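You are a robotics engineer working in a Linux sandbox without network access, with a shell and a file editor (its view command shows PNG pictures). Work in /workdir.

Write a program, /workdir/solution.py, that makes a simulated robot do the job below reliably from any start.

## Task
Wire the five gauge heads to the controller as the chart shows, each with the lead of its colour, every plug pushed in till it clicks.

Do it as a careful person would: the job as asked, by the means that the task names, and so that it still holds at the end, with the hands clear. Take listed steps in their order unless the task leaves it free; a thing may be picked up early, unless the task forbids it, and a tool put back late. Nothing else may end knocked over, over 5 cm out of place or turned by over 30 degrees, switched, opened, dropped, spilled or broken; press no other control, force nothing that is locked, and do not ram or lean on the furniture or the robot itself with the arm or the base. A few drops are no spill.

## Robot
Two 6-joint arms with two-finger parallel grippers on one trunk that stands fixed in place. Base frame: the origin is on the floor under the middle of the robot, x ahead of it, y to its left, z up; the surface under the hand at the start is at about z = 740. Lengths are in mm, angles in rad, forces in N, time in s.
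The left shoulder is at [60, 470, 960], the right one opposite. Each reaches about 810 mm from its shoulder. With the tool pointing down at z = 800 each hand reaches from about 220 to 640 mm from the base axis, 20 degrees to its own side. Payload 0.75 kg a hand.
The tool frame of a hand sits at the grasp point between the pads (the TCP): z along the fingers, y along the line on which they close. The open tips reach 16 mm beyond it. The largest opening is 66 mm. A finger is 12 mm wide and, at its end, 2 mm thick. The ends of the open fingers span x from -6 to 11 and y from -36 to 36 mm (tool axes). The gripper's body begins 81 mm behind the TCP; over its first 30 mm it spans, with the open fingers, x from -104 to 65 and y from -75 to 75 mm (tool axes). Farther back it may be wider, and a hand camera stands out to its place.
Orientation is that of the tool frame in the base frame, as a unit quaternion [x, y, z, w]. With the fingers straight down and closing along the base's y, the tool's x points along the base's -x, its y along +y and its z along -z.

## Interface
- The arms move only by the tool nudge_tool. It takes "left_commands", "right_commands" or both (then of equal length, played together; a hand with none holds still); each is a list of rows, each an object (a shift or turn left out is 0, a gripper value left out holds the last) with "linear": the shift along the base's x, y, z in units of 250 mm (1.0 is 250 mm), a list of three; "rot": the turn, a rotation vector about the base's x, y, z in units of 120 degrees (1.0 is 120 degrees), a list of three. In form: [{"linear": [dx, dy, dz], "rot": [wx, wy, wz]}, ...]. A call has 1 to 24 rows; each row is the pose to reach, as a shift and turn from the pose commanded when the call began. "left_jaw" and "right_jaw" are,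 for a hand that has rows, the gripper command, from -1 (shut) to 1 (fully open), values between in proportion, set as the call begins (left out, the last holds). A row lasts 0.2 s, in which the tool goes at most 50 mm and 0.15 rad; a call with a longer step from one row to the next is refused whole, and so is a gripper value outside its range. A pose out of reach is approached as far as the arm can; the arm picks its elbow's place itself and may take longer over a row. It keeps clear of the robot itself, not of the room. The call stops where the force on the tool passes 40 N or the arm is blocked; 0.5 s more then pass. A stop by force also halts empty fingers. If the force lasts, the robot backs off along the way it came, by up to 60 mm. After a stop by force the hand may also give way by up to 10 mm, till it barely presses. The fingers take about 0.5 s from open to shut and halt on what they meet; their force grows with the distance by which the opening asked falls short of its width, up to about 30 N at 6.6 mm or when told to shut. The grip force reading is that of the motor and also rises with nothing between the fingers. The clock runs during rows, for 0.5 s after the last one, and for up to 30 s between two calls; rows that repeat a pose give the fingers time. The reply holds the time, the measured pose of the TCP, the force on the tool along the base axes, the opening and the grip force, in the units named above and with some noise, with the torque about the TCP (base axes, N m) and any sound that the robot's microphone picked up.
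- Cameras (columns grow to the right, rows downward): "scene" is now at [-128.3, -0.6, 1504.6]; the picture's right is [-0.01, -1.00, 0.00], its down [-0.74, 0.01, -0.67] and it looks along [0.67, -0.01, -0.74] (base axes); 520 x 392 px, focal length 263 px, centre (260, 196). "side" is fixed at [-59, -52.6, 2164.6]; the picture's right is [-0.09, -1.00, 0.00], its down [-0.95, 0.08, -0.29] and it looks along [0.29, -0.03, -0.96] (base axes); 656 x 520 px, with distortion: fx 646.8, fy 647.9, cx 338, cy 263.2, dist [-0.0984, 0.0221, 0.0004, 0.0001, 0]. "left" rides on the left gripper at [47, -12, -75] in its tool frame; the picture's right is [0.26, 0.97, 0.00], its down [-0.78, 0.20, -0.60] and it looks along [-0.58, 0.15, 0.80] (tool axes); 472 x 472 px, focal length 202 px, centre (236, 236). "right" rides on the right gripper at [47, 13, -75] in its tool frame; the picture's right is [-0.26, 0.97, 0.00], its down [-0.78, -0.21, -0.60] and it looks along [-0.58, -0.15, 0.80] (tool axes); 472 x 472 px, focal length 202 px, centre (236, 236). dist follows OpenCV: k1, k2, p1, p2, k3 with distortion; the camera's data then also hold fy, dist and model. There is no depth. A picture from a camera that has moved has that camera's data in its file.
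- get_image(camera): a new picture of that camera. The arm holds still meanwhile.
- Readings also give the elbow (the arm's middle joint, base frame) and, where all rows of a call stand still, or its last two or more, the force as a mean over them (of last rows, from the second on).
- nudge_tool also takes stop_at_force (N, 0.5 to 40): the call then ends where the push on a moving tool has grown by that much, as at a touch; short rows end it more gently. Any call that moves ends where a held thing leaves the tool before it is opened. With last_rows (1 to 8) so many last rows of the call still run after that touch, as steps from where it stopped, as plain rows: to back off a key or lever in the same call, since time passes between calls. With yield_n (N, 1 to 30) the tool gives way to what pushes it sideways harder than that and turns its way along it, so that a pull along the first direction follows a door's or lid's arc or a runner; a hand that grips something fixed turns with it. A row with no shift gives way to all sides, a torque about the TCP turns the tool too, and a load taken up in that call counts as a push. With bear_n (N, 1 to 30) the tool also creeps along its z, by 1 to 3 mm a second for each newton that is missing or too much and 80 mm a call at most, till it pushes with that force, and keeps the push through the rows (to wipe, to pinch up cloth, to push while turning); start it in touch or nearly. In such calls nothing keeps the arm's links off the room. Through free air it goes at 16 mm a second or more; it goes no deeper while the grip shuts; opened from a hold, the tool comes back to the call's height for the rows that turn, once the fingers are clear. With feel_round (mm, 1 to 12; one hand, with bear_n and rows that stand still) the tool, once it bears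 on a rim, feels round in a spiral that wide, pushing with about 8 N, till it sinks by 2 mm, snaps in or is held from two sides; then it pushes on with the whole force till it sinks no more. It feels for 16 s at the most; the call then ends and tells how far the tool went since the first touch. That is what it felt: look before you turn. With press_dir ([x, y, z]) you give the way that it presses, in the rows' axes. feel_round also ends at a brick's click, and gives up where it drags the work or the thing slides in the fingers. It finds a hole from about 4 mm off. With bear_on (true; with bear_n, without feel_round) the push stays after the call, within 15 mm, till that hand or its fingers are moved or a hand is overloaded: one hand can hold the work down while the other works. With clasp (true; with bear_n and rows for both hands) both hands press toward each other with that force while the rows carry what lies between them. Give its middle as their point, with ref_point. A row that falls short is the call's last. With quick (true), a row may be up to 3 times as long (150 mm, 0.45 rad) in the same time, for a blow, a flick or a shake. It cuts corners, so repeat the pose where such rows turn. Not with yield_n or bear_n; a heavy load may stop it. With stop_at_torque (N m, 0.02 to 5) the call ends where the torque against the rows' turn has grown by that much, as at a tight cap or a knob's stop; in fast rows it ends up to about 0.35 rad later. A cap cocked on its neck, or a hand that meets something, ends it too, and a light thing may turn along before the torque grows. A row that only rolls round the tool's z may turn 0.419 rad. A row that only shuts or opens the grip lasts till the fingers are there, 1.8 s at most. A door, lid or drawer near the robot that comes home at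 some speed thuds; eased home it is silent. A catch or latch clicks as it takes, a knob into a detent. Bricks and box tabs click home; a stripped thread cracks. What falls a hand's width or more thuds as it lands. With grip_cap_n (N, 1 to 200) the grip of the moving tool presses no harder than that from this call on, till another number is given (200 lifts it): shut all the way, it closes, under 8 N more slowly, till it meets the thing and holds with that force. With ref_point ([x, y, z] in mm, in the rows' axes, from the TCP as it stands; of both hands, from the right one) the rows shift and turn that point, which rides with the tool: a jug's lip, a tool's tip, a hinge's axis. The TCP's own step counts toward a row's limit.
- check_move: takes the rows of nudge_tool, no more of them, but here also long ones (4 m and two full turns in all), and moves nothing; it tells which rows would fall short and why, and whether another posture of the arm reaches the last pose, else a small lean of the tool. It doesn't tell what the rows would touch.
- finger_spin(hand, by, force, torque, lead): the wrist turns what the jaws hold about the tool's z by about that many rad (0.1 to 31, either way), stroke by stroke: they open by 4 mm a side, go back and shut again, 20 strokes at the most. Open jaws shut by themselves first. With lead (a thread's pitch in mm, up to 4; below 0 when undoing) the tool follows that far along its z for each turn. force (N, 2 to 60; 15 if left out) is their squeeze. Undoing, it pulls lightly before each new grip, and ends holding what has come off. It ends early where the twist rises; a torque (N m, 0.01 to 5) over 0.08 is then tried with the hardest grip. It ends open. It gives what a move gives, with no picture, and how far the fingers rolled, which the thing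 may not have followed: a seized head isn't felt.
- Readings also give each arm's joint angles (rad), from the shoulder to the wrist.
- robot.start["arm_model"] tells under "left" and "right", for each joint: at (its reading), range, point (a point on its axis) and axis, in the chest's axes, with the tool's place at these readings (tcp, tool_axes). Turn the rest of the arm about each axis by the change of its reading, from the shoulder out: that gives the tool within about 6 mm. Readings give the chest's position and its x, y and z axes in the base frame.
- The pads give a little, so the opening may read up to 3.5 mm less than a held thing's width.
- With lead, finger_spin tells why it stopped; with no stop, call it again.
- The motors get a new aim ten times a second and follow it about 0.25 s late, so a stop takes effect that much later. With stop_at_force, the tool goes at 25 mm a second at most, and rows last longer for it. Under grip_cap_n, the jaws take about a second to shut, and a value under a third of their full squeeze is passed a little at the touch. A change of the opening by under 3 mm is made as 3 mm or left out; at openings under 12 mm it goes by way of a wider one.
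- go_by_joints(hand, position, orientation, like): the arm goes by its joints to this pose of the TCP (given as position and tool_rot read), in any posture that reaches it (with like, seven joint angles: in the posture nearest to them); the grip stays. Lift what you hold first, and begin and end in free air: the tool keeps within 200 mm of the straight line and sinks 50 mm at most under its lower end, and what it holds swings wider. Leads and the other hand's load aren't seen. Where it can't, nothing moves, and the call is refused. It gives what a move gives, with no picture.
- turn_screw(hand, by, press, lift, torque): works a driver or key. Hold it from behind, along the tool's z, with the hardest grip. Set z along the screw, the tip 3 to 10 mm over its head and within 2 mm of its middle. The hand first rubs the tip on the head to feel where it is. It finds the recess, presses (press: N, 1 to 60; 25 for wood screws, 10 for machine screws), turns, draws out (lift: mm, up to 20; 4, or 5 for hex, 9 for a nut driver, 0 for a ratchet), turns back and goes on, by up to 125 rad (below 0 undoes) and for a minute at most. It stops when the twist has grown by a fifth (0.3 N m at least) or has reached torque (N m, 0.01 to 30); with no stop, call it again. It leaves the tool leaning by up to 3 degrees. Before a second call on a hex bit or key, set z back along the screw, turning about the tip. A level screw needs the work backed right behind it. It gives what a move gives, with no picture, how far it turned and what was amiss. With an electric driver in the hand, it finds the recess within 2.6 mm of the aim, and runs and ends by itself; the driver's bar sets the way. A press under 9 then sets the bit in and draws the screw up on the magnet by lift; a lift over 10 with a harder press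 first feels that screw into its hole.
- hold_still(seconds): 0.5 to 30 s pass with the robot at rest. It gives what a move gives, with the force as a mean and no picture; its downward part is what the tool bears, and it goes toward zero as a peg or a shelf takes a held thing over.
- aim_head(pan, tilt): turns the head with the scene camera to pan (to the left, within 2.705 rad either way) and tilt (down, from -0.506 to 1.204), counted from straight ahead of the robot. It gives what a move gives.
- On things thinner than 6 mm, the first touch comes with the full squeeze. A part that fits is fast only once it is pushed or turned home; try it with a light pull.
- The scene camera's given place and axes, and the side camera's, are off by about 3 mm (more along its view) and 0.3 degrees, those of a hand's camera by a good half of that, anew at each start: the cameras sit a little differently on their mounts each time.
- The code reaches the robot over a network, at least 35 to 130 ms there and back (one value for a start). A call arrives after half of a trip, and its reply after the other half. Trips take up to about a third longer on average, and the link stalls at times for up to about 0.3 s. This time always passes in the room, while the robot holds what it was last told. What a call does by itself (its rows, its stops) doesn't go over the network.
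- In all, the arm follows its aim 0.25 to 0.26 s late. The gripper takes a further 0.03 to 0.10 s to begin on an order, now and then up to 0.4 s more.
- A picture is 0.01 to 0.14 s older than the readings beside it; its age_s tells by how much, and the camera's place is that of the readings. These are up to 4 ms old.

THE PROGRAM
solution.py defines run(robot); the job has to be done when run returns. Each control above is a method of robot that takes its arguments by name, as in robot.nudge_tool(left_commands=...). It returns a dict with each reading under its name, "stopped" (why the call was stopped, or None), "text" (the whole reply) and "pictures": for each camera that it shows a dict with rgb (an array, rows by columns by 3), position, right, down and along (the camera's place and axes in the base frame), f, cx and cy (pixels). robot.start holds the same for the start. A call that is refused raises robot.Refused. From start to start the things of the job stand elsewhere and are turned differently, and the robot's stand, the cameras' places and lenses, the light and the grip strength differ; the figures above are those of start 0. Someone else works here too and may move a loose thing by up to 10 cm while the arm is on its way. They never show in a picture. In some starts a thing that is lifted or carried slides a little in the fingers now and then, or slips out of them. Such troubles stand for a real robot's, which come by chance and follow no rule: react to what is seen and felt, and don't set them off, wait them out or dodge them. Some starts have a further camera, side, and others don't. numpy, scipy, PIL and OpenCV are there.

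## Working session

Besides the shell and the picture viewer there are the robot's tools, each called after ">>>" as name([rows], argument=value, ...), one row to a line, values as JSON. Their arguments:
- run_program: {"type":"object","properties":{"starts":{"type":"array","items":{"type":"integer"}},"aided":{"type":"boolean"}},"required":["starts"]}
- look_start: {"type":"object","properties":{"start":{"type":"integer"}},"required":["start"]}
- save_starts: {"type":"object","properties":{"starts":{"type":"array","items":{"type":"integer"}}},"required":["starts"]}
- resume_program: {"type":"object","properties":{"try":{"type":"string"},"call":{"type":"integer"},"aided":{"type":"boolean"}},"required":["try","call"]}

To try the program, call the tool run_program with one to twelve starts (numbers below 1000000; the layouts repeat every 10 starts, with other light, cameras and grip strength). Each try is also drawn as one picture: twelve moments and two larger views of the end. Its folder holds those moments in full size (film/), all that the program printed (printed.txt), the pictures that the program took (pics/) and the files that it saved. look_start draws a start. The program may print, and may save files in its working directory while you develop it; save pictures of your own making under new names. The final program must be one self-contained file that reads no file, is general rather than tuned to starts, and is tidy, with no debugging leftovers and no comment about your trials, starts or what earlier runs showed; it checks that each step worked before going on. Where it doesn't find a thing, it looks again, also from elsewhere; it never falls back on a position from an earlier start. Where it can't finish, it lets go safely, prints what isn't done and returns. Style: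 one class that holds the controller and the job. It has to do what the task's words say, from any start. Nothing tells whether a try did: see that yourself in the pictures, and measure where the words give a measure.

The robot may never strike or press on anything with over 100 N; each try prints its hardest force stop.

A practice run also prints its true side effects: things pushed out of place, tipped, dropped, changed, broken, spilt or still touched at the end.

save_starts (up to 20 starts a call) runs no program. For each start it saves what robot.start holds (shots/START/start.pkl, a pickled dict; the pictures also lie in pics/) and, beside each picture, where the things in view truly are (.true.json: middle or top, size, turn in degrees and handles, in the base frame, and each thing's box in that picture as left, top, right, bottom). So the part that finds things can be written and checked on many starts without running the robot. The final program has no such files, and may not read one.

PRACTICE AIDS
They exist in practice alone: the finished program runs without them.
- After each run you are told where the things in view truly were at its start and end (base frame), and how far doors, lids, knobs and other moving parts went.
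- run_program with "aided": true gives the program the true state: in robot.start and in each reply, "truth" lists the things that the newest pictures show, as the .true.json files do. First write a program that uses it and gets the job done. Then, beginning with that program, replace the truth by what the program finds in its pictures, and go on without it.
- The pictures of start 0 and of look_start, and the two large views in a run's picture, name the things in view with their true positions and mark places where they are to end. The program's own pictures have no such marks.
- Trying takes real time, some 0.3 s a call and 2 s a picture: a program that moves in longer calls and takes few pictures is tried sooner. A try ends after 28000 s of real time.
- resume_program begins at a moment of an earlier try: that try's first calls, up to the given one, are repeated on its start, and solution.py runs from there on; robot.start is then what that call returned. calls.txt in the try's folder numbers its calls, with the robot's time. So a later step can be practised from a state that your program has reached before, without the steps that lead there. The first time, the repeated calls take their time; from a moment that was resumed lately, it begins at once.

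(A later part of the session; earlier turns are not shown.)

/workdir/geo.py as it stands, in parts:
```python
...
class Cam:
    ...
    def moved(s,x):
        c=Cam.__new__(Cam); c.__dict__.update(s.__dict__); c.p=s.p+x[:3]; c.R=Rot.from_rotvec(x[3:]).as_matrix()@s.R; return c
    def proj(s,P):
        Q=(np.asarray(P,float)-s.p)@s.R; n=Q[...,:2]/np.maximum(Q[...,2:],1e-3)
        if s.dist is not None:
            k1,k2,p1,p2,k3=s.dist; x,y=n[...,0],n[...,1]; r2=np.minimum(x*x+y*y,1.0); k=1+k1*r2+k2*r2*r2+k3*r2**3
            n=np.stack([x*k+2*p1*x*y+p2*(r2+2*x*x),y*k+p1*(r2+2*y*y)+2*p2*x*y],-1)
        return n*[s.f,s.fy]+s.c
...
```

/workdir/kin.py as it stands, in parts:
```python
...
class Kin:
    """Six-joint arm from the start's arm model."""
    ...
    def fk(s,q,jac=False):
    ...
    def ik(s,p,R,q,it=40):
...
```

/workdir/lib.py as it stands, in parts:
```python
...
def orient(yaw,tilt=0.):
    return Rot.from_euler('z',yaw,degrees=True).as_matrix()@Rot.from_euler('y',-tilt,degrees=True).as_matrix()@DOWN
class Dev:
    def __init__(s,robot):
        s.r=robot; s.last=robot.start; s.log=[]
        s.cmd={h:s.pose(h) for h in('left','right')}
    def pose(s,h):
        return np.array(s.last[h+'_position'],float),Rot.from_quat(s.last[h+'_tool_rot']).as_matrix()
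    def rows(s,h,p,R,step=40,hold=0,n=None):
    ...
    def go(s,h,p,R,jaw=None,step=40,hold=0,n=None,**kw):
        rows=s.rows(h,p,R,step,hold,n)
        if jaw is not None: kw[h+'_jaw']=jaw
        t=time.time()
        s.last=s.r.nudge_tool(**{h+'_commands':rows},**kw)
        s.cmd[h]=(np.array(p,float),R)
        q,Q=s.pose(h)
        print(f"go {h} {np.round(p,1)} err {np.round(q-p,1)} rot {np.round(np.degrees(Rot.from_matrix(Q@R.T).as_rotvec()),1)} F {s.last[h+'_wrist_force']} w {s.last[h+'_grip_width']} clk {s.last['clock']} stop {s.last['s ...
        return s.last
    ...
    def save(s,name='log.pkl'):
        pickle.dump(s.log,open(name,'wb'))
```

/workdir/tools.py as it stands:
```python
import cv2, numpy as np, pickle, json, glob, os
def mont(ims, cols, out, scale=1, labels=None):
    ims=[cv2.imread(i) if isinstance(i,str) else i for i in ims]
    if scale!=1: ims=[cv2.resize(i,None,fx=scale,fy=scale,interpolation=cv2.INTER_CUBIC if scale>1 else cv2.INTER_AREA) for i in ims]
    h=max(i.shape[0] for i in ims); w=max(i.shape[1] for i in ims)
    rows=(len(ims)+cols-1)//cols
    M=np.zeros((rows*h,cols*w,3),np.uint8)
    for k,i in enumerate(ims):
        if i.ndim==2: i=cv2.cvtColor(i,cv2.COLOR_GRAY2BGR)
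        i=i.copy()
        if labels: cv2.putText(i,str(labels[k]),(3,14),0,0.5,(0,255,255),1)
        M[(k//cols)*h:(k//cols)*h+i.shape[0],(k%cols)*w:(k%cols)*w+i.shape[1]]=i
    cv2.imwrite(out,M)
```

View /workdir/tmp/a.png

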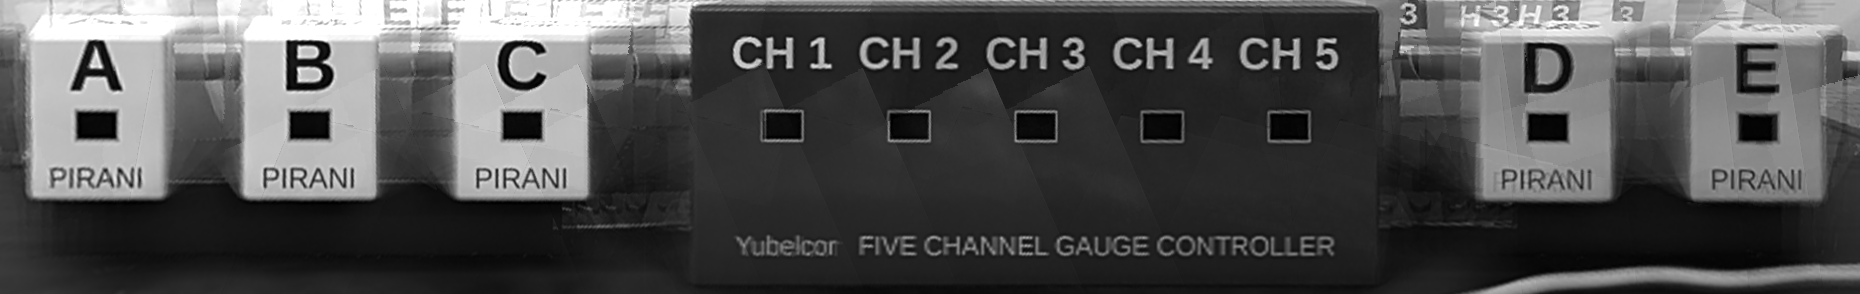

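```bash
cd /workdir
cat > ba3.py <<'E'
from tools import *
from geo import *
from scipy.optimize import least_squares
np.set_printoptions(precision=2,suppress=True,linewidth=200)
T,cams,xg=pickle.load(open('tmp/ba1.pkl','rb'))
S=3.0; Y0,Z0=345,42
def crop(y,z,y0,y1,z0,z1,s=6.):
    ys=y+y0-(np.arange(int(round((y0-y1)*s)))+.5)/s; zs=z+z0-(np.arange(int(round((z0-z1)*s)))+.5)/s
    YY,ZZ=np.meshgrid(ys,zs)
    return cv2.remap(T,((Y0-YY)*S).astype(np.float32),((Z0-ZZ)*S).astype(np.float32),cv2.INTER_CUBIC)
cen=[]
for y in [312.8,242,171.2,84,42,0,-42.3,-84.5,-170.7,-240.7]:
    z=0
    for it in range(4):
        c=crop(y,z,9,-9,7,-7)
        # symmetric centre
        f=c[::-1,::-1]; r=cv2.matchTemplate(c,f[6:-6,6:-6],cv2.TM_CCOEFF_NORMED); i,j=np.unravel_index(r.argmax(),r.shape)
        pk=lambda a,b,c:0.5*(a-c)/(a-2*b+c)
        z-=(i+pk(*r[i-1:i+2,j])-6)/12; y-=(j+pk(*r[i,j-1:j+2])-6)/12
    cen.append((y,z))
cen=np.array(cen); print(cen.T)
g=np.mean([crop(y,z,26,-26,36,-28)/np.median(crop(y,z,20,10,5,-5)) for y,z in cen[[0,1,2,8,9]]],0)
c=np.mean([crop(y,z,26,-26,36,-28) for y,z in cen[4:7]],0)
print('gauge row',(g[216,100:125]*100).astype(int), 'col',(g[175:200,156]*100).astype(int))
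print('ctl row',c[216,100:125].astype(int),'col',c[175:200,156].astype(int))
print('gauge edge',(g[216,8:30]*100).astype(int),(g[216,-30:-8]*100).astype(int),(g[350:375,156]*100).astype(int))
cv2.imwrite('tmp/a.png',cv2.resize(np.hstack([g*200,c*2]),None,fx=2,fy=2))
pickle.dump(cen,open('tmp/cen.pkl','wb'))
E
python3 ba3.py
```

```text
Traceback (most recent call last):
  File "/workdir/ba3.py", line 19, in <module>
    z-=(i+pk(*r[i-1:i+2,j])-6)/12; y-=(j+pk(*r[i,j-1:j+2])-6)/12
          ~~^^^^^^^^^^^^^^^
TypeError: <lambda>() missing 1 required positional argument: 'c'
```

View /workdir/tmp/a.png

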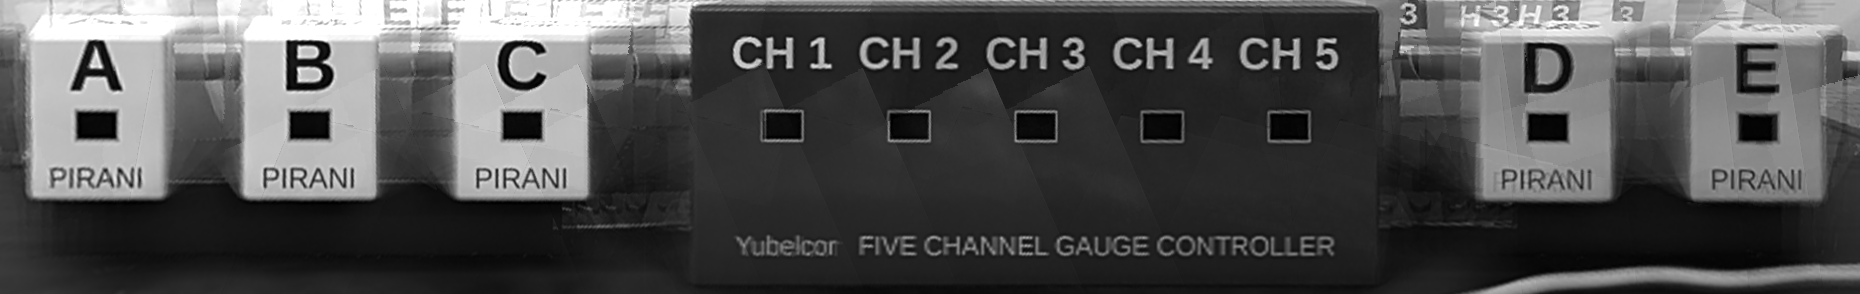

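```bash
cd /workdir; sed -i 's/c=crop(y,z,9,-9,7,-7)/c=crop(y,z,12,-12,10,-10)/; s/f\[6:-6,6:-6\]/f[20:-20,20:-20]/; s/-6)\/12/-20)\/12/g' ba3.py; python3 ba3.py
```

```text
[[ 312.96  241.93  171.04   84.45   42.09   -0.15  -42.28  -84.54 -170.78 -240.8 ]
 [   0.36    0.37    0.25    0.22    0.09    0.02   -0.04   -0.07   -0.31   -0.5 ]]
gauge row [ 97  97  97  98  98  99 100 102 103 104 101  96  90  82  72  60  46  33  21  12   6   4   3   3   3] col [ 98 100 100 101 101  99  96  92  89  85  80  72  61  47  33  19  10   4   2   1   1   2   3   4   4]
ctl row [35 35 35 35 35 35 33 32 32 30 33 45 63 79 86 82 66 44 23  9  3  1  2  4  6] col [27 26 24 22 20 22 27 40 56 73 90 96 88 66 44 23 11  3  1  1  3  5  6  7  7]
gauge edge [ 51  52  51  51  52  54  57  60  62  64  66  68  71  75  80  84  88  91  95  98 102 103] [87 84 82 79 76 73 68 64 59 56 53 51 49 47 45 44 43 42 41 40 40 40] [93 94 94 94 93 91 88 85 81 76 71 66 60 53 45 36 27 19 12  7  4  3  3  3  4][ WARN:0@0.293] global loadsave.cpp:1063 imwrite_ Unsupported depth image for selected encoder is fallbacked to CV_8U.
```

```bash
cd /workdir; cat > atlas.py <<'E'
from tools import *
import zlib,base64
T,cams,xg=pickle.load(open('tmp/ba1.pkl','rb')); cen=pickle.load(open('tmp/cen.pkl','rb'))
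S=3.0
def crop(y,z,y0,y1,z0,z1,k,s=3.):
    ys=y+k*(y0-np.arange(int(round((y0-y1)*s)))/s); zs=z+k*(z0-np.arange(int(round((z0-z1)*s)))/s)
    YY,ZZ=np.meshgrid(ys,zs)
    return cv2.remap(T,((345-YY)*S).astype(np.float32),((42-ZZ)*S).astype(np.float32),cv2.INTER_CUBIC)
ink=np.zeros((300,1860),np.uint8)
def put(m,y0,z0):
    r,c=int((44-z0)*3),int((345-y0)*3); ink[r:r+m.shape[0],c:c+m.shape[1]]|=m
ks=[1.012,1.012,1.012,1,1]; G=cen[[0,1,2,8,9]]
def norm(c): return c/cv2.morphologyEx(cv2.GaussianBlur(c,(0,0),1),cv2.MORPH_CLOSE,np.ones((21,21)))
p=np.mean([norm(crop(y,z,18,-18,-11,-22,k)) for (y,z),k in zip(G[:3],ks)],0)
for (y,z),k,Y in zip(G,ks,[310,240,170,-170,-240]):
    put(norm(crop(y,z,12,-12,29,8,k))<0.55,Y+12,29); put(p<0.68,Y+18,-11)
def bright(c,t):
    b=cv2.morphologyEx(cv2.GaussianBlur(c,(0,0),1),cv2.MORPH_OPEN,np.ones((15,15))); d=c-b
    return d>t*cv2.dilate(d,np.ones((41,41))).clip(25,None)
put(bright(crop(-.1,.03,104,-104,32,16,1.006),0.47),104,32)
put(bright(crop(-.1,.03,104,-104,-34,-45,1.006),0.45),104,-34)
cv2.imwrite('ink.png',ink*255); cv2.imwrite('tmp/a.png',ink*255)
ok,b=cv2.imencode('.png',ink*255,[cv2.IMWRITE_PNG_BILEVEL,1,cv2.IMWRITE_PNG_COMPRESSION,9]); print(len(b),len(zlib.compress(np.packbits(ink.T).tobytes(),9)))
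E
python3 atlas.py
```

```text
3283 4068
```

View /workdir/tmp/a.png

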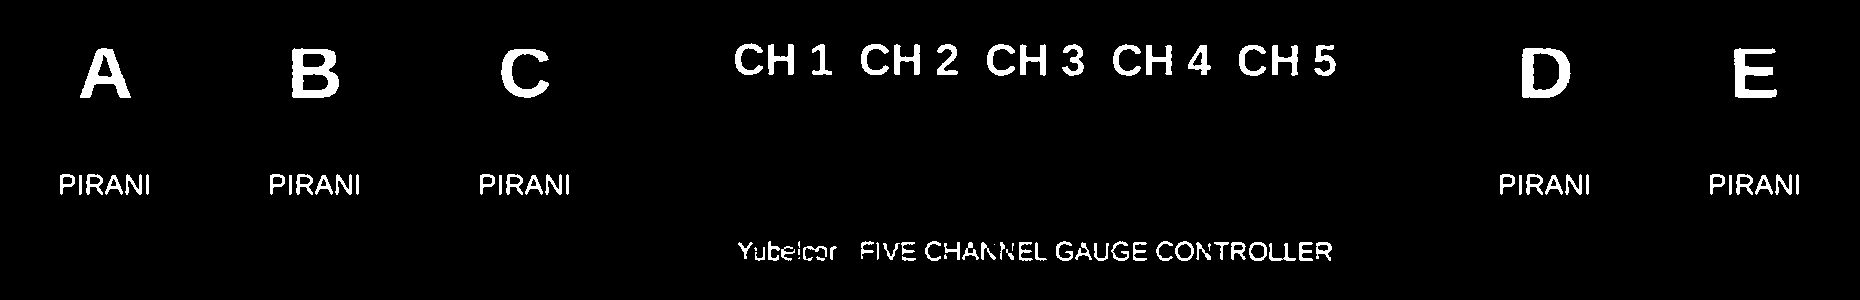

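```bash
cd /workdir; cat > front.py <<'E'
import numpy as np, cv2
from geo import *
from scipy.optimize import least_squares
GY=[310,240,170,-170,-240]; CY=[84,42,0,-42,-84]
S=3.; Y0,Z0=345.,44.
def make_front(ink):
    k=4
    T=np.full((300*k,1860*k),0.12,np.float32)
    def box(y,z,hw,hh,v):
        T[int(round(((Z0-z-hh)*S+.5)*k)):int(round(((Z0-z+hh)*S+.5)*k)),int(round(((Y0-y-hw)*S+.5)*k)):int(round(((Y0-y+hw)*S+.5)*k))]=v
    box(0,-6,114,46,0.2)
    for y in GY:
        box(y,3,22.6,27.3,0.8); box(y,0,7.4,5.4,0.6); box(y,0,6.4,4.4,0.03)
    for y in CY:
        box(y,0,7.4,5.4,0.55); box(y,0,6.4,4.4,0.03)
    T=cv2.resize(T,(1860,300),interpolation=cv2.INTER_AREA)
    g=np.abs(Y0-np.arange(1860)/S)>130
    return np.where(ink>0,np.where(g,0.08,0.7)[None],T).astype(np.float32)
PATCH=[]
for y in GY: PATCH+=[(y,0,10,7),(y,17,11,9),(y+9,-16.5,9,5.5),(y-9,-16.5,9,5.5)]
for y in CY: PATCH+=[(y,0,10,8),(y+6,24,12,8),(y-12,24,7,8)]
for y in range(90,-91,-20): PATCH+=[(y,-39.5,11,6)]
PATCH=np.array(PATCH,float)
def fmask(hand,held):
    m=np.ones((472,472),np.uint8)
    polys=HELD if held else OPEN
    for p in polys: cv2.fillPoly(m,[np.array(p)],0)
    return m if hand=='left' else m[:,::-1].copy()
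OPEN=[[(0,185),(176,171),(176,190),(70,392),(12,464),(0,472)],[(292,222),(302,204),(472,280),(472,472),(365,472),(328,405)],[(0,455),(472,465),(472,472),(0,472)]]
HELD=[[(0,472),(0,260),(10,215),(65,188),(130,195),(218,183),(225,130),(275,130),(255,195),(340,245),(450,275),(472,320),(472,472),(260,472),(250,200),(222,200),(135,472)]]
class Front:
    def __init__(s,ink):
        s.T=make_front(ink)
    def rect(s,cam,img,flags=cv2.INTER_LINEAR):
        Kc=np.array([[cam.f,0,cam.c[0]],[0,cam.f,cam.c[1]],[0,0,1]])
        M=Kc@cam.R.T@np.array([[0,0,-cam.p[0]],[-1/S,0,Y0-cam.p[1]],[0,-1/S,Z0-cam.p[2]]])
        return cv2.warpPerspective(img,M,(1860,300),flags=flags|cv2.WARP_INVERSE_MAP)
    def maps(s,cam,gray,mask,reach):
        r=int(reach*S)
        im=cv2.copyMakeBorder(s.rect(cam,gray,cv2.INTER_CUBIC),r,r,r,r,cv2.BORDER_REPLICATE)
        ok=s.rect(cam,mask,cv2.INTER_NEAREST); out=[]
        for j,(y,z,hw,hh) in enumerate(PATCH):
            P=np.array([0,y,z]); 
            if (P-cam.p)@cam.R[:,2]<30: continue
            a=(slice(int(round((Z0-z-hh)*S)),int(round((Z0-z+hh)*S))+1),slice(int(round((Y0-y-hw)*S)),int(round((Y0-y+hw)*S))+1))
            if ok[a].mean()<(0.97 if reach<5 else 0.3): continue
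            uv=cam.proj([P,P+[0,1,0],P+[0,0,1]]); res=np.linalg.norm(uv[1:]-uv[0],axis=1)
            if res.min()<0.45: continue
            t=cv2.GaussianBlur(s.T[max(a[0].start-9,0):a[0].stop+9,a[1].start-9:a[1].stop+9],(0,0),sigmaX=0.75*S/res[0],sigmaY=0.75*S/res[1])[9:-9,9:-9]
            c=cv2.matchTemplate(im[a[0].start:a[0].stop+2*r,a[1].start:a[1].stop+2*r],t,cv2.TM_CCOEFF_NORMED)
            out.append((j,c))
        return out
    def peaks(s,cam,maps,thr):
        P=[];U=[];W=[];J=[]
        for j,c in maps:
            r=c.shape[0]//2; i,k=np.unravel_index(c.argmax(),c.shape)
            if c[i,k]<thr or min(i,k)==0 or max(i,k)==2*r: continue
            pk=lambda a,b,c:0.5*(a-c)/(a-2*b+c-1e-9)
            d=np.array([0,k+pk(*c[i,k-1:k+2])-r,i+pk(*c[i-1:i+2,k])-r])/S
            p=np.r_[0,PATCH[j,:2]]; P.append(p); U.append(cam.proj(p-d)); W.append(c[i,k]); J.append(j)
        return np.array(P).reshape(-1,3),np.array(U).reshape(-1,2),np.array(W),np.array(J)
    def solve(s,cam0,x,P,U,sig,noise):
        f=lambda x:np.r_[((cam0.moved(x).proj(P)-U)/noise).ravel(),x/sig]
        n=2*len(P)
        def rho(z):
            r=np.array([np.log1p(z/4)*4,1/(1+z/4),-0.25/(1+z/4)**2]); r[0,n:]=z[n:]; r[1,n:]=1; r[2,n:]=0; return r
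        o=least_squares(f,x,loss=rho,x_scale=sig,max_nfev=20)
        return o.x,np.linalg.norm(o.fun[:n].reshape(-1,2),axis=1)*noise,o.jac[:n]
    def fit(s,cam0,mask,reach,sig):
        gray=cv2.cvtColor(cam0.rgb,cv2.COLOR_RGB2GRAY).astype(np.float32)
        starts=[np.zeros(6)]
        if reach>4:
            M=s.maps(cam0,gray,mask,reach); starts=[]
            if not M: return None
            k=int(reach/5*S)*2+1
            tot=sum(cv2.dilate(np.maximum(c,0)**3,np.ones((k,k))) for j,c in M); tot=cv2.GaussianBlur(tot,(0,0),k/3)
            for _ in range(3):
                i,j=np.unravel_index(tot.argmax(),tot.shape); r=tot.shape[0]//2
                starts.append(np.array([0,(j-r)/S,(i-r)/S,0,0,0])); cv2.circle(tot,(int(j),int(i)),int(7*S),0,-1)
        best=None
        for x in starts:
            for rr,noise in ([(8,2.),(5,1.)] if reach>10 else [(4.5,1.)])+[(3,0.4),(1.7,0.25)]:
                cam=cam0.moved(x); P,U,W,J=s.peaks(cam,s.maps(cam,gray,mask,rr),0.62)
                if len(P)<2: break
                x,e,Jac=s.solve(cam0,x,P,U,sig,noise)
            else:
                good=e<0.9; score=(W[good]-0.5).sum()
                if best is None or score>best['score']: best=dict(score=score,x=x,cam=cam0.moved(x),P=P,U=U,W=W,J=J,e=e,good=good,info=Jac.T@Jac)
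        return best
E
cat > t3.py <<'E'
from tools import *
from front import *
import time,sys
np.set_printoptions(precision=1,suppress=True,linewidth=200)
F=Front(cv2.imread('ink.png',0)); out=[]
for run in ['004_start10','004_start20','002_start0']:
    L=pickle.load(open(f'runs/{run}/log.pkl','rb'))
    for k,(t,h,r,l) in enumerate(L):
        if h not in('left','right'): continue
        cam=Cam(r['pictures'][h]); cam.p=cam.p-[520,-110,791]
        t0=time.time(); b=F.fit(cam,fmask(h,False),28,np.array([12,12,12,.07,.07,.07]))
        if b is None: print(run,k,'none'); continue
        if k%3==0 or b['good'].sum()<6: print(run,k,h[0],b['good'].sum(),len(b['e']),'%.2f %.2f'%(np.median(b['e']),np.median(b['W'])),b['x'][:3],np.degrees(b['x'][3:]),'%.1fs'%(time.time()-t0))
        out.append((run,k,h,l,r['pictures'][h],b))
pickle.dump(out,open('tmp/fits.pkl','wb'))
E
python3 t3.py
```

```text
004_start10 2 l 3 3 0.03 0.84 [ 4.4  1.2 -4.3] [-2.9  0.6  3.8] 0.1s
004_start10 3 l 6 6 0.05 0.85 [ 4.7  0.3 -2.8] [-2.8  1.2  4. ] 0.1s
004_start10 6 l 5 5 0.08 0.88 [ 4.1 -0.5 -4.7] [-2.7  0.5  3.9] 0.2s
004_start10 9 l 11 11 0.03 0.89 [ 6.   0.1 -3.2] [-2.8  1.7  3.2] 0.2s
004_start10 12 l 8 8 0.07 0.86 [ 3.9 -0.9 -2.8] [-1.9  0.9  4. ] 0.2s
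004_start10 13 l 4 4 0.04 0.85 [ 2.2  2.6 -2.9] [-1.9  0.6  3. ] 0.1s
004_start10 14 l 4 4 0.05 0.80 [ 3.9  4.3 -2.8] [-2.6  1.3  2.9] 0.2s
004_start10 15 l 4 4 0.04 0.80 [ 4.6  4.5 -3.4] [-2.6  1.5  2.6] 0.2s
004_start10 18 none
004_start10 19 r 4 4 0.05 0.88 [-9.6  8.4 -4.7] [-1.9  1.8  3.9] 0.1s
004_start10 20 r 4 4 0.02 0.83 [-9.   6.5 -4.4] [-1.3  1.2  5.2] 0.2s
004_start10 21 r 10 10 0.06 0.86 [-8.6  7.4 -4.3] [-1.1  1.   5.2] 0.2s
004_start10 24 r 17 17 0.13 0.86 [-7.3  8.3 -3.3] [-0.8 -0.4  5.1] 0.2s
004_start10 27 r 13 13 0.05 0.86 [-6.1  7.9 -2. ] [-0.6 -1.1  4.8] 0.2s
004_start10 30 r 11 11 0.05 0.84 [-0.7  4.1 -4.3] [-0.1 -2.4  4.4] 0.2s
004_start10 32 r 4 4 0.05 0.86 [ 2.2  4.3 -3.2] [-1.6 -1.9  3.6] 0.1s
004_start10 33 r 4 4 0.08 0.81 [-2.9 -0.9 -4. ] [-4.5 -0.8  2.4] 0.2s
004_start10 36 r 17 17 0.09 0.84 [-3.8  6.6 -3.1] [-0.2 -2.   4.8] 0.2s
004_start20 2 l 4 4 0.04 0.91 [8.3 1.7 2.3] [-2.9  2.5  3.9] 0.1s
004_start20 3 l 6 6 0.08 0.92 [ 5.9  0.6 -1.4] [-2.8  0.9  4.1] 0.1s
004_start20 5 l 5 5 0.04 0.94 [ 5.8  1.1 -2.6] [-2.8  0.6  3.8] 0.1s
004_start20 6 l 5 5 0.05 0.94 [ 5.3  0.2 -3.6] [-2.7  0.4  3.9] 0.1s
004_start20 9 l 10 10 0.05 0.95 [ 7.2  0.1 -1.3] [-2.7  1.6  3.4] 0.2s
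004_start20 12 l 8 8 0.07 0.94 [ 5.7 -0.6 -1.1] [-1.8  0.9  4.2] 0.2s
004_start20 13 l 4 4 0.05 0.95 [ 2.7  2.4 -2.3] [-1.7  0.2  3.2] 0.1s
004_start20 15 l 5 5 0.08 0.84 [13.7 16.1  0.9] [-2.1  2.5 -1.7] 0.2s
004_start20 18 none
004_start20 19 r 4 4 0.04 0.93 [-9.3  9.9 -4.5] [-2.   1.7  3.9] 0.1s
004_start20 21 r 10 10 0.07 0.94 [-8.4  8.5 -3.9] [-1.2  0.7  5.4] 0.2s
004_start20 24 r 18 18 0.16 0.95 [-6.7  9.5 -2.7] [-0.9 -0.4  5.3] 0.2s
004_start20 27 r 14 14 0.05 0.96 [-6.   9.2 -1.9] [-0.7 -1.3  5. ] 0.2s
004_start20 30 r 11 11 0.07 0.92 [-0.2  5.2 -3.7] [-0.2 -2.4  4.6] 0.2s
004_start20 32 r 4 4 0.05 0.94 [ 2.9  5.6 -2.5] [-1.7 -1.8  3.9] 0.1s
004_start20 33 r 4 4 0.08 0.92 [-2.7 -0.5 -4. ] [-4.6 -1.   2.9] 0.2s
004_start20 36 r 17 17 0.09 0.94 [-4.2  7.2 -2.7] [-0.3 -2.1  5.1] 0.3s
002_start0 3 l 9 9 0.05 0.95 [ 6.   1.4 -4.8] [-2.2  0.7  3.8] 0.2s
002_start0 5 l 4 4 0.09 0.94 [ 5.3  0.6 -4.6] [-2.2  0.3  3.6] 0.1s
002_start0 6 l 10 10 0.05 0.96 [ 7.1  1.3 -3.2] [-2.2  1.5  3.3] 0.2s
002_start0 9 r 20 20 0.15 0.93 [-3.   6.3 -3. ] [-0.5 -1.3  5.4] 0.3s
002_start0 14 none
002_start0 15 none
```

```bash
cd /workdir; cat > t4.py <<'E'
from tools import *
from front import *
from kin import *
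np.set_printoptions(precision=2,suppress=True,linewidth=200)
out=pickle.load(open('tmp/fits.pkl','rb'))
st=pickle.load(open('shots/10/start.pkl','rb')); K={h:Kin(st,h) for h in('left','right')}
for run in ['004_start10','004_start20']:
  D=[];prev={}
  for r,k,h,l,pic,b in out:
    if r!=run: continue
    q=np.array(l[h+'_joint angles'])[Kin.IDX]; sg=np.sign(q-prev.get(h,q)); prev[h]=q
    if b['good'].sum()<4 or (k==15 and '20' in run): continue
    p,R,J=K[h].fk(q,True)
    tau=J.T@np.r_[l[h+'_wrist_force'],np.array(l[h+'_moment'])*1000]/1000
    g=J[2]*0+np.array([0,1,1,1,1,0])*(J[2]+np.cross(J[3:].T,-110*R[:,2])[:,2])/1000
    D.append((h,Cam(pic),p,R,J,b['P'][b['good']],b['U'][b['good']],sg,tau,g,k))
  for mode in ['off','off+sag','off+sag+sign','off+sag+tau']:
    def res(x,per=False):
        Rr=Rot.from_euler('z',x[3]).as_matrix(); r=[]
        for h,cam,p,R,J,P,U,sg,tau,g,k in D:
            o=4 if h=='left' else 16
            dq=x[o:o+6].copy()
            if 'sag' in mode: dq+=x[28:34]*g
            if 'sign' in mode: dq+=x[34:40]*sg
            if 'tau' in mode: dq+=x[34:40]*tau
            d=Rot.from_rotvec(x[o+9:o+12])
            # exact chain
            q=K[h].ik(p,R,K[h].q0)[0] if False else None
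            p2,R2=K[h].fk(QS[k]+dq); p1,R1=K[h].fk(QS[k])
            c=cam.moved(np.r_[R@x[o+6:o+9],R@x[o+9:o+12]])
            c.p=p2+R2@R1.T@(c.p-p1); c.R=R2@R1.T@c.R
            r.append((c.proj(P@Rr.T+x[:3])-U).ravel())
        if per: return r
        return np.r_[np.concatenate(r)/0.3,(x-x0)/sig]
    QS={k:np.array(l[h+'_joint angles'])[Kin.IDX] for r,k,h,l,pic,b in out if r==run}
    x0=np.r_[520,-110,791,0,np.zeros(36)]; sig=np.r_[5,5,5,.02,([.04]*6+[1.5]*3+[.003]*3)*2,[.1]*6,[.01]*6]
    o=least_squares(res,x0,x_scale=sig,loss='soft_l1'); x=o.x
    r=res(x,True); print(run,mode,'rms %.2f'%np.sqrt(np.mean(np.concatenate(r)**2)),x[:3],np.degrees(x[3]).round(2))
    print('   L',np.degrees(x[4:10]),x[10:13],'R',np.degrees(x[16:22]),x[22:25],'\n   sag',np.degrees(x[28:34]),'2nd',np.degrees(x[34:40]))
E
python3 t4.py
```

```text
004_start10 off rms 0.24 [ 522.03 -108.75  796.63] 0.47
   L [-1.07 -0.11 -0.11  1.63 -0.15  2.79] [ 1.22 -1.26 -0.88] R [ 1.05  0.12 -0.17 -2.4  -2.2  -1.92] [ 0.09 -0.12 -1.26] 
   sag [0. 0. 0. 0. 0. 0.] 2nd [0. 0. 0. 0. 0. 0.]
004_start10 off+sag rms 0.23 [ 521.71 -108.88  794.21] 0.44
   L [-1.06  0.35 -0.11  1.65 -0.11  2.87] [ 1.52 -1.14 -1.01] R [ 1.06  0.48 -0.07 -2.39 -2.19 -1.8 ] [ 0.47 -0.25 -1.03] 
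   sag [-0.    0.23  0.73  0.59  0.53  0.  ] 2nd [0. 0. 0. 0. 0. 0.]
004_start10 off+sag+sign rms 0.21 [ 521.94 -109.13  795.87] 0.44
   L [-1.01 -0.23  0.22  1.67 -0.13  2.9 ] [ 1.12 -1.05 -0.64] R [ 1.11 -0.14  0.3  -2.3  -2.19 -1.79] [-0.08 -0.75 -0.61] 
   sag [ 0.   -0.39  1.57  2.57 -0.24 -0.  ] 2nd [ 0.01  0.04  0.02 -0.04  0.03  0.01]
004_start10 off+sag+tau rms 0.21 [ 521.8  -108.85  795.02] 0.47
   L [-1.04  0.25 -0.05  1.66 -0.13  2.88] [ 0.95 -1.08 -1.69] R [ 1.1   0.35 -0.05 -2.41 -2.18 -1.76] [ 0.07 -0.51 -1.39] 
   sag [ 0.    0.04  0.92 -1.84 -0.02  0.  ] 2nd [ 0.02 -0.01  0.   -0.21 -0.02  0.31]
004_start20 off rms 0.26 [ 521.3  -107.72  795.92] 0.45
   L [-1.06 -0.06 -0.07  1.64 -0.17  2.95] [-1.22 -0.15 -1.74] R [ 1.04  0.17 -0.18 -2.43 -2.21 -2.08] [-0.05  2.54 -1.29] 
   sag [0. 0. 0. 0. 0. 0.] 2nd [0. 0. 0. 0. 0. 0.]
004_start20 off+sag rms 0.26 [ 521.04 -107.76  793.54] 0.38
   L [-1.06  0.27  0.05  1.57 -0.08  2.99] [-0.71  0.01 -1.58] R [ 1.03  0.38  0.06 -2.42 -2.21 -2.  ] [ 0.45  2.74 -0.72] 
   sag [ 0.    0.06  1.15 -1.4   0.13  0.  ] 2nd [0. 0. 0. 0. 0. 0.]
004_start20 off+sag+sign rms 0.23 [ 521.25 -107.97  794.94] 0.38
   L [-1.01 -0.22  0.35  1.57 -0.07  3.  ] [-0.8   0.19 -1.05] R [ 1.08 -0.12  0.41 -2.36 -2.2  -2.  ] [-0.01  2.29 -0.42] 
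   sag [ 0.   -0.46  2.03  0.27 -0.64  0.  ] 2nd [ 0.01  0.03  0.02 -0.02  0.03 -0.01]
004_start20 off+sag+tau rms 0.24 [ 520.83 -107.44  794.59] 0.42
   L [-0.98 -0.11  0.32  1.55 -0.03  3.08] [-0.65  0.42 -1.65] R [ 1.13 -0.01  0.3  -2.45 -2.19 -1.94] [ 0.27  2.45 -0.75] 
   sag [ 0.   -0.47  1.9   0.7   0.18 -0.  ] 2nd [ 0.01 -0.01 -0.    0.05  0.   -0.22]
```

```bash
cd /workdir
cat > mk.sh <<'E'
cat kin.py lib.py $1 > solution.py
E
sed -i 's/^        print(f"go/        if s.verbose: print(f"go/; s/^        print(.pic./        if s.verbose: print("pic"/; s/s.r=robot;/s.r=robot; s.verbose=False;/' lib.py
cat > e4.py <<'E'
def run(robot):
    d=Dev(robot); rng=np.random.default_rng(1); rec=[]
    for h,sy in [('left',1),('right',-1)]:
        d.go(h,[330,430*sy,950],orient(0,10))
    d.pic('side'); d.pic('scene')
    for h,sy in [('left',1),('right',-1)]:
        K=Kin(robot.start,h)
        for c in [[440,220*sy,840],[470,30*sy,840]]:
            d.go(h,c,orient(0,35)); q0=K.ik(np.array(c),orient(0,35),K.q0)[0]; q=q0.copy()
            for i in range(36):
                if i%6==0: q=q0+rng.normal(size=6)*0.025
                else: q=q+rng.normal(size=6)*0.008
                q[1]=min(q[1],1.19)
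                p,R=K.fk(q); a=d.go(h,p,R,n=1 if i<18 and i%6 else 3)
                b=robot.hold_still(seconds=0.5); c2=robot.hold_still(seconds=1.5) if i%3==0 else None
                rec.append((h,q.copy(),a,b,c2))
        d.go(h,[330,430*sy,950],orient(0,10))
    pickle.dump(rec,open('rec.pkl','wb')); d.save()
E
sh mk.sh e4.py
```

```text
(no output)
```

>>> run_program(starts=[1,2])

```text
start 1: the program ran to its end; ended at 409 s after 346 calls; force stops 0; side effects: none; picture: runs/005_start1/film.png
truly, at the start (base frame, mm): red gauge lead middle [399.0, -153.0, 743.0]; red gauge plug middle [350.0, 118.0, 747.0], turned 13.0 degrees; red gauge plug middle [434.0, -427.0, 747.0], turned -171.0 degrees; blue gauge lead middle [299.0, -175.0, 743.0]; blue gauge plug middle [307.0, 98.0, 747.0], turned -15.0 degrees; blue gauge plug middle [332.0, -449.0, 747.0], turned -172.0 degrees; yellow gauge lead middle [490.0, -142.0, 743.0]; yellow gauge plug middle [445.0, 131.0, 747.0], turned 9.0 degrees; yellow gauge plug middle [535.0, -415.0, 747.0], turned -171.0 degrees; green gauge lead middle [391.0, -7.0, 743.0]; green gauge plug middle [411.0, 262.0, 747.0], turned 10.0 degrees; green gauge plug middle [357.0, -280.0, 747.0], turned 179.0 degrees; white gauge lead middle [264.0, 63.0, 743.0]; white gauge plug middle [216.0, 334.0, 747.0], turned 10.0 degrees; white gauge plug middle [310.0, -207.0, 747.0], turned -178.0 degrees
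truly, at the end (base frame, mm): red gauge lead middle [399.0, -153.0, 743.0]; red gauge plug middle [350.0, 118.0, 747.0], turned 13.0 degrees; red gauge plug middle [434.0, -427.0, 747.0], turned -171.0 degrees; blue gauge lead middle [299.0, -175.0, 743.0]; blue gauge plug middle [307.0, 98.0, 747.0], turned -15.0 degrees; blue gauge plug middle [332.0, -449.0, 747.0], turned -172.0 degrees; yellow gauge lead middle [490.0, -142.0, 743.0]; yellow gauge plug middle [445.0, 131.0, 747.0], turned 9.0 degrees; yellow gauge plug middle [535.0, -415.0, 747.0], turned -171.0 degrees; green gauge lead middle [391.0, -7.0, 743.0]; green gauge plug middle [411.0, 262.0, 747.0], turned 10.0 degrees; green gauge plug middle [357.0, -280.0, 747.0], turned 179.0 degrees; white gauge lead middle [264.0, 63.0, 743.0]; white gauge plug middle [216.0, 334.0, 747.0], turned 10.0 degrees; white gauge plug middle [310.0, -207.0, 747.0], turned -178.0 degrees

start 2: the program ran to its end; ended at 422 s after 346 calls; force stops 0; side effects: none; picture: runs/005_start2/film.png
truly, at the start (base frame, mm): red gauge lead middle [342.0, -136.0, 744.0]; red gauge plug middle [343.0, 139.0, 747.0], turned 1.0 degrees; red gauge plug middle [351.0, -411.0, 747.0], turned -178.0 degrees; blue gauge lead middle [225.0, -98.0, 743.0]; blue gauge plug middle [205.0, 178.0, 747.0], turned 4.0 degrees; blue gauge plug middle [245.0, -374.0, 747.0], turned -176.0 degrees; yellow gauge lead middle [452.0, -117.0, 743.0]; yellow gauge plug middle [429.0, 158.0, 747.0], turned 5.0 degrees; yellow gauge plug middle [475.0, -393.0, 747.0], turned -175.0 degrees; green gauge lead middle [358.0, -18.0, 744.0]; green gauge plug middle [352.0, 257.0, 747.0], turned 4.0 degrees; green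 gauge plug middle [370.0, -293.0, 747.0], turned -175.0 degrees; white gauge lead middle [290.0, -135.0, 743.0]; white gauge plug middle [289.0, 141.0, 747.0], turned 0.0 degrees; white gauge plug middle [291.0, -412.0, 747.0], turned -180.0 degrees
truly, at the end (base frame, mm): red gauge lead middle [342.0, -136.0, 744.0]; red gauge plug middle [343.0, 139.0, 747.0], turned 1.0 degrees; red gauge plug middle [351.0, -411.0, 747.0], turned -178.0 degrees; blue gauge lead middle [225.0, -98.0, 743.0]; blue gauge plug middle [205.0, 178.0, 747.0], turned 4.0 degrees; blue gauge plug middle [245.0, -374.0, 747.0], turned -176.0 degrees; yellow gauge lead middle [452.0, -117.0, 743.0]; yellow gauge plug middle [429.0, 158.0, 747.0], turned 5.0 degrees; yellow gauge plug middle [475.0, -393.0, 747.0], turned -175.0 degrees; green gauge lead middle [358.0, -18.0, 744.0]; green gauge plug middle [352.0, 257.0, 747.0], turned 4.0 degrees; green gauge plug middle [370.0, -293.0, 747.0], turned -175.0 degrees; white gauge lead middle [290.0, -135.0, 743.0]; white gauge plug middle [289.0, 141.0, 747.0], turned 0.0 degrees; white gauge plug middle [291.0, -412.0, 747.0], turned -180.0 degrees; box file middle [756.0, 570.0, 920.0], turned -90.0 degrees
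```

```bash
cd /workdir; cat > t5.py <<'E'
from tools import *
from kin import *
np.set_printoptions(precision=1,suppress=True,linewidth=220)
def plot(series,out,W=1800,H=210):
    M=np.full((H*len(series),W,3),255,np.uint8)
    for k,ss in enumerate(series):
        lo=min(np.nanmin(s) for s in ss); hi=max(np.nanmax(s) for s in ss)
        for s,c in zip(ss,[(0,0,255),(255,0,0),(0,150,0),(0,0,0),(255,0,255)]):
            p=np.c_[np.linspace(40,W-10,len(s)),k*H+H-10-(np.array(s)-lo)/(hi-lo+1e-9)*(H-20)].astype(np.int32)
            cv2.polylines(M,[p],False,c,1)
            for a in p: cv2.circle(M,tuple(map(int,a)),2,c,-1)
        cv2.putText(M,'%.1f'%hi,(0,k*H+14),0,.4,0);cv2.putText(M,'%.1f'%lo,(0,k*H+H-4),0,.4,0)
        if lo<0<hi: y=int(k*H+H-10+lo/(hi-lo)*(H-20)); M[y]=180
    cv2.imwrite(out,M)
if __name__=='__main__':
  for s in [2,1]:
    rec=pickle.load(open(f'runs/005_start{s}/rec.pkl','rb')); st=pickle.load(open(f'shots/{s}/start.pkl','rb'))
    K={h:Kin(st,h) for h in('left','right')}
    def qr(h,l): return K[h].ik(np.array(l[h+'_position']),Rot.from_quat(l[h+'_tool_rot']).as_matrix(),np.array(l[h+'_joint angles'])[Kin.IDX])[0]
    def qj(h,l): return np.array(l[h+'_joint angles'])[Kin.IDX]
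    C=np.array([r[1] for r in rec])*1000; A=np.array([qj(r[0],r[2]) for r in rec])*1000; B=np.array([qj(r[0],r[3]) for r in rec])*1000
    B2=np.array([qr(r[0],r[3]) for r in rec])*1000
    D=np.array([qj(r[0],r[4] or r[3]) for r in rec])*1000
    print('ik-vs-read',(B2-B).mean(0),(B2-B).std(0))
    for k in range(4):
        sl=slice(36*k+1,36*k+36); e=(B-C)[sl]; print(s,k,'max',e.max(0),'min',e.min(0))
  plot([[ (A-C)[:72,j],(B-C)[:72,j],(D-C)[:72,j],np.clip(np.r_[0,np.diff(D[:72,j])],-20,20)] for j in range(6)],'tmp/a.png')
E
python3 t5.py
```

```text
ik-vs-read [-0.1 -0.2  0.5 -0.4 -0.2  0.3] [0.7 0.8 1.2 2.  1.4 2.1]
2 0 max [ 1.9 10.5 30.4 20.5 -0.5  5. ] min [-10.1 -32.1   6.9 -14.9 -22.7 -28.5]
2 1 max [ 3.3 15.3 37.6  0.7 -6.8  9.9] min [ -3.9 -20.2  20.4 -14.9 -26.3  -2. ]
2 2 max [ 4.1 14.2 29.   4.3  0.9 19.3] min [ -8.3 -23.8   7.6 -25.  -15.7  -9.8]
2 3 max [ 5.6 29.7 47.3  0.8 -6.  15.8] min [ -6.2 -19.3  18.7 -15.7 -30.   -0.6]
ik-vs-read [-0.1  0.1  0.  -0.3 -0.3  0.4] [0.7 0.9 1.5 1.8 1.5 2.1]
1 0 max [ 3.  15.2 26.2  7.  -2.4  7.2] min [-11.6 -25.4   4.8 -19.8 -19.1 -19.3]
1 1 max [ 3.4 11.3 40.6  2.8 -4.8 13. ] min [ -5.1 -21.1  18.7 -12.7 -25.9  -1. ]
1 2 max [ 5.4 18.6 19.6  3.7  4.5 24.2] min [ -6.5 -20.5   3.8 -30.1 -12.5  -9.9]
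1 3 max [ 6.7 33.6 30.4 -4.4 -2.  16.6] min [ -2.7 -11.2   8.3 -16.9 -17.    1.5]
```

View /workdir/tmp/a.png

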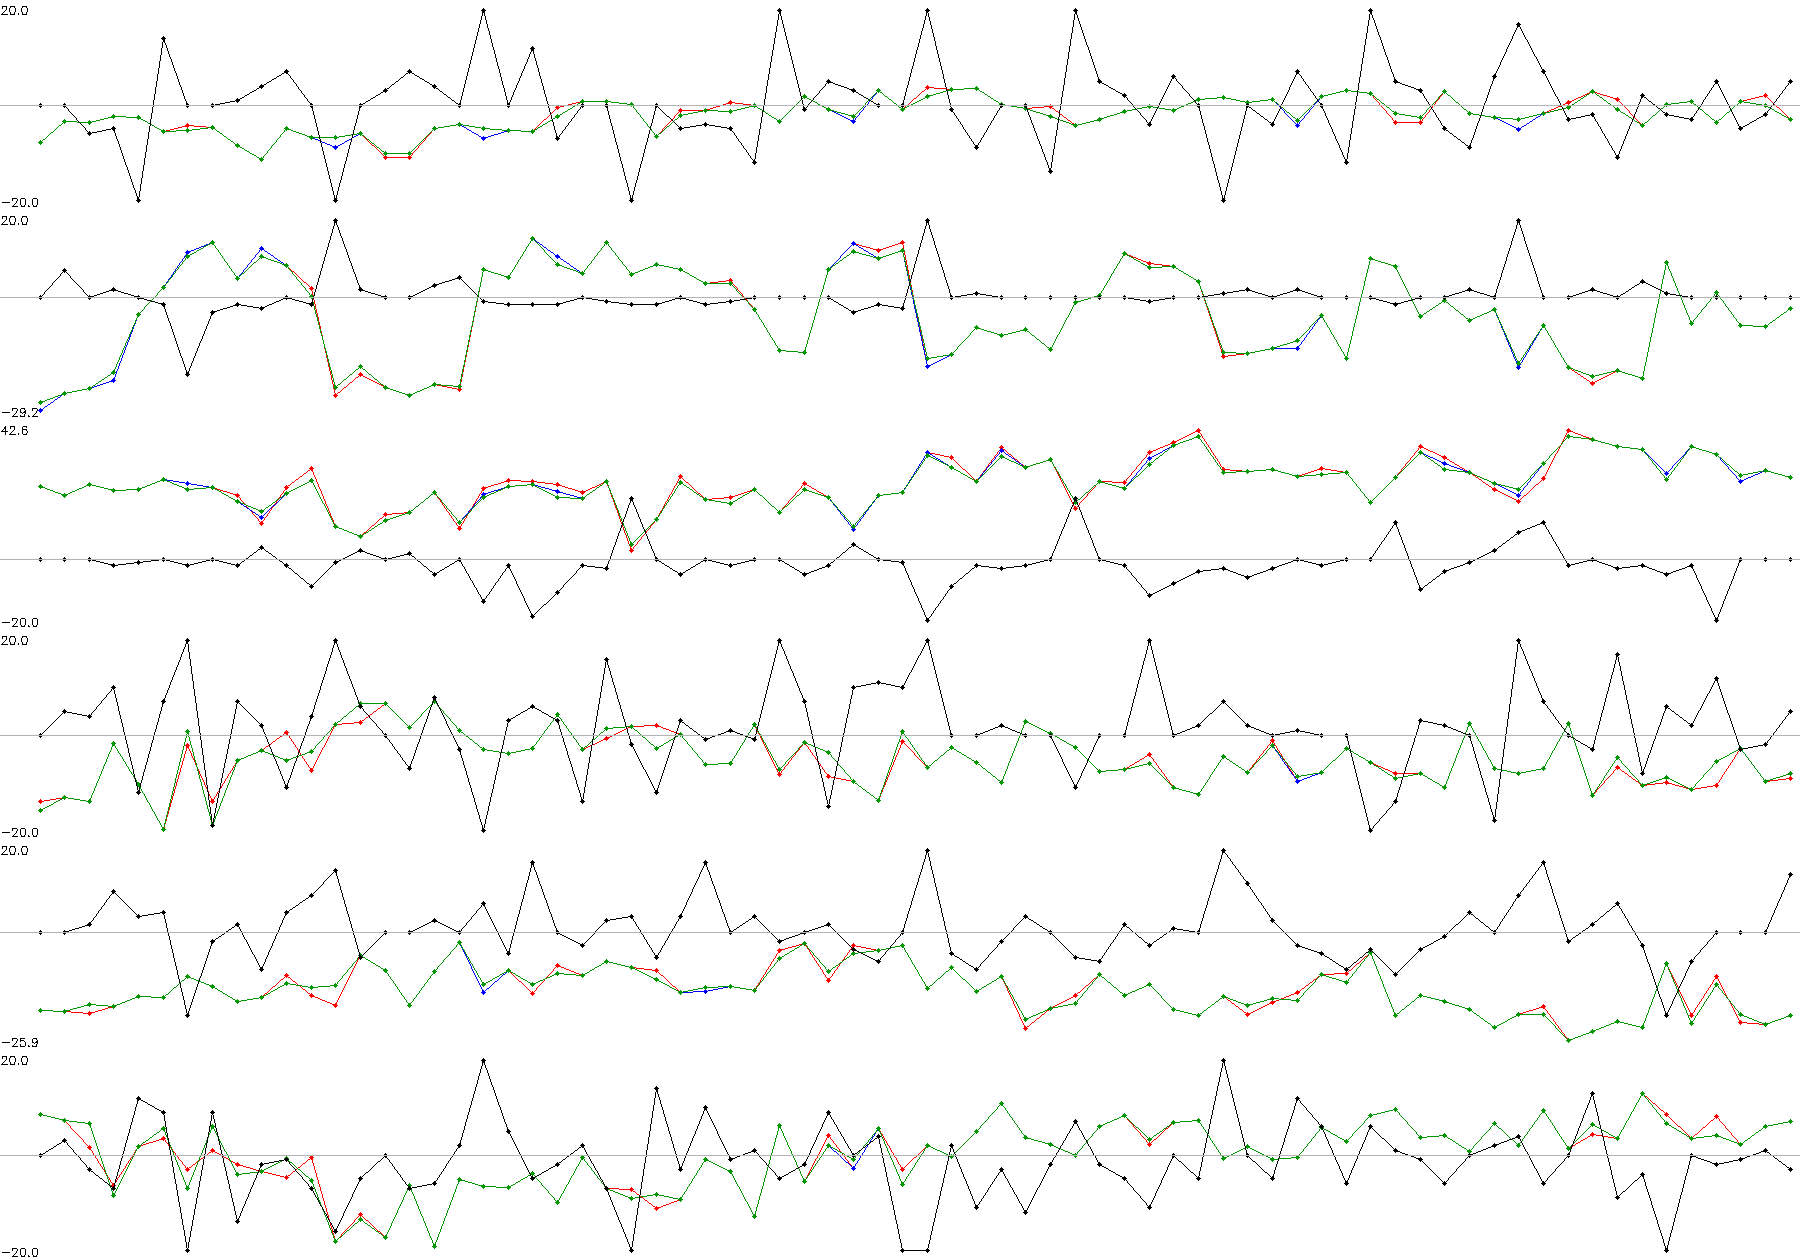

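```bash
cd /workdir; cat > t6.py <<'E'
from t5 import *
s=1
rec=pickle.load(open(f'runs/005_start{s}/rec.pkl','rb')); st=pickle.load(open(f'shots/{s}/start.pkl','rb'))
K={h:Kin(st,h) for h in('left','right')}
qj=lambda h,l: np.array(l[h+'_joint angles'])[Kin.IDX]
def tau(h,l): return K[h].fk(qj(h,l),True)[2].T@np.r_[l[h+'_wrist_force'],np.array(l[h+'_moment'])*1000]/1000
C=np.array([r[1] for r in rec])*1000; B=np.array([qj(r[0],r[3]) for r in rec])*1000; T=np.array([tau(r[0],r[3]) for r in rec])
E=B-C
for k in range(4):
    sl=slice(36*k+1,36*k+36)
    print(k,[ (np.round(np.polyfit(E[sl,j],T[sl,j],1)[0]*1000,0),np.round(np.corrcoef(E[sl,j],T[sl,j])[0,1],2)) for j in range(6)])
print(np.percentile(T,[2,98],axis=0).round(2).tolist())
# cartesian errors
X=[]
for h,q,a,b,c in rec:
    p,R=K[h].fk(q); X.append(np.r_[b[h+'_position']-p,1000*Rot.from_matrix(Rot.from_quat(b[h+'_tool_rot']).as_matrix()@R.T).as_rotvec()])
X=np.array(X)
kk=[300,200,150,20,20,15]
plot([[E[:72,j],T[:72,j]/kk[j]*1000,np.clip(np.r_[0,np.diff(B[:72,j])],-20,20)*0.3] for j in range(6)],'tmp/a.png',H=170)
print(rec[5][2]['text'])
E
python3 t6.py | sed 's/np.float64//g'
```

```text
0 [((45.0), (0.27)), ((113.0), (0.89)), ((246.0), (0.71)), ((10.0), (0.23)), ((12.0), (0.07)), ((0.0), (0.04))]
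1 [((-72.0), (-0.19)), ((84.0), (0.51)), ((235.0), (0.5)), ((19.0), (0.22)), ((91.0), (0.28)), ((0.0), (0.0))]
2 [((101.0), (0.45)), ((81.0), (0.8)), ((324.0), (0.63)), ((13.0), (0.35)), ((62.0), (0.26)), ((3.0), (0.26))]
3 [((94.0), (0.22)), ((81.0), (0.72)), ((274.0), (0.61)), ((50.0), (0.44)), ((-62.0), (-0.15)), ((5.0), (0.34))]
[[-1.88, -2.1, -3.32, -0.46, -2.21, -0.1], [1.49, 3.78, 4.8, 0.65, 3.49, 0.14]]
clock: 20.3
left_position: [438.5, 239.7, 832.9]
left_tool_rot: [-0.01, 0.954, 0.023, 0.298]
left_wrist_force: [5.0, -3.1, -7.4]
left_moment: [0.02, -0.06, -0.18]
left_grip_width: 66.0
left_gripper_force: 0.0
left_joint angles: [0.737, 0.349, 0.0, 2.065, -1.021, 0.515, 1.616]
left_elbow: [178.1, 363.0, 1221.0]
right_position: [327.1, -431.1, 949.1]
right_tool_rot: [0.0, 0.997, 0.005, 0.083]
right_wrist_force: [5.9, 1.6, 0.1]
right_moment: [-0.1, 0.19, 0.03]
right_grip_width: 66.0
right_gripper_force: 0.0
right_joint angles: [0.155, -0.325, 0.0, 2.297, -0.017, 1.004, 0.164]
right_elbow: [21.1, -476.2, 1263.0]
left joints allow a turn about the tool's z of: [4.538, -1.396]
chest position: [0.0, -0.1, 960.1]
chest axes: [[1.0, 0.0, 0.0], [0.0, 1.0, 0.0], [0.0, 0.0, 1.0]]
head pan, tilt: [0.07, 0.956]
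```

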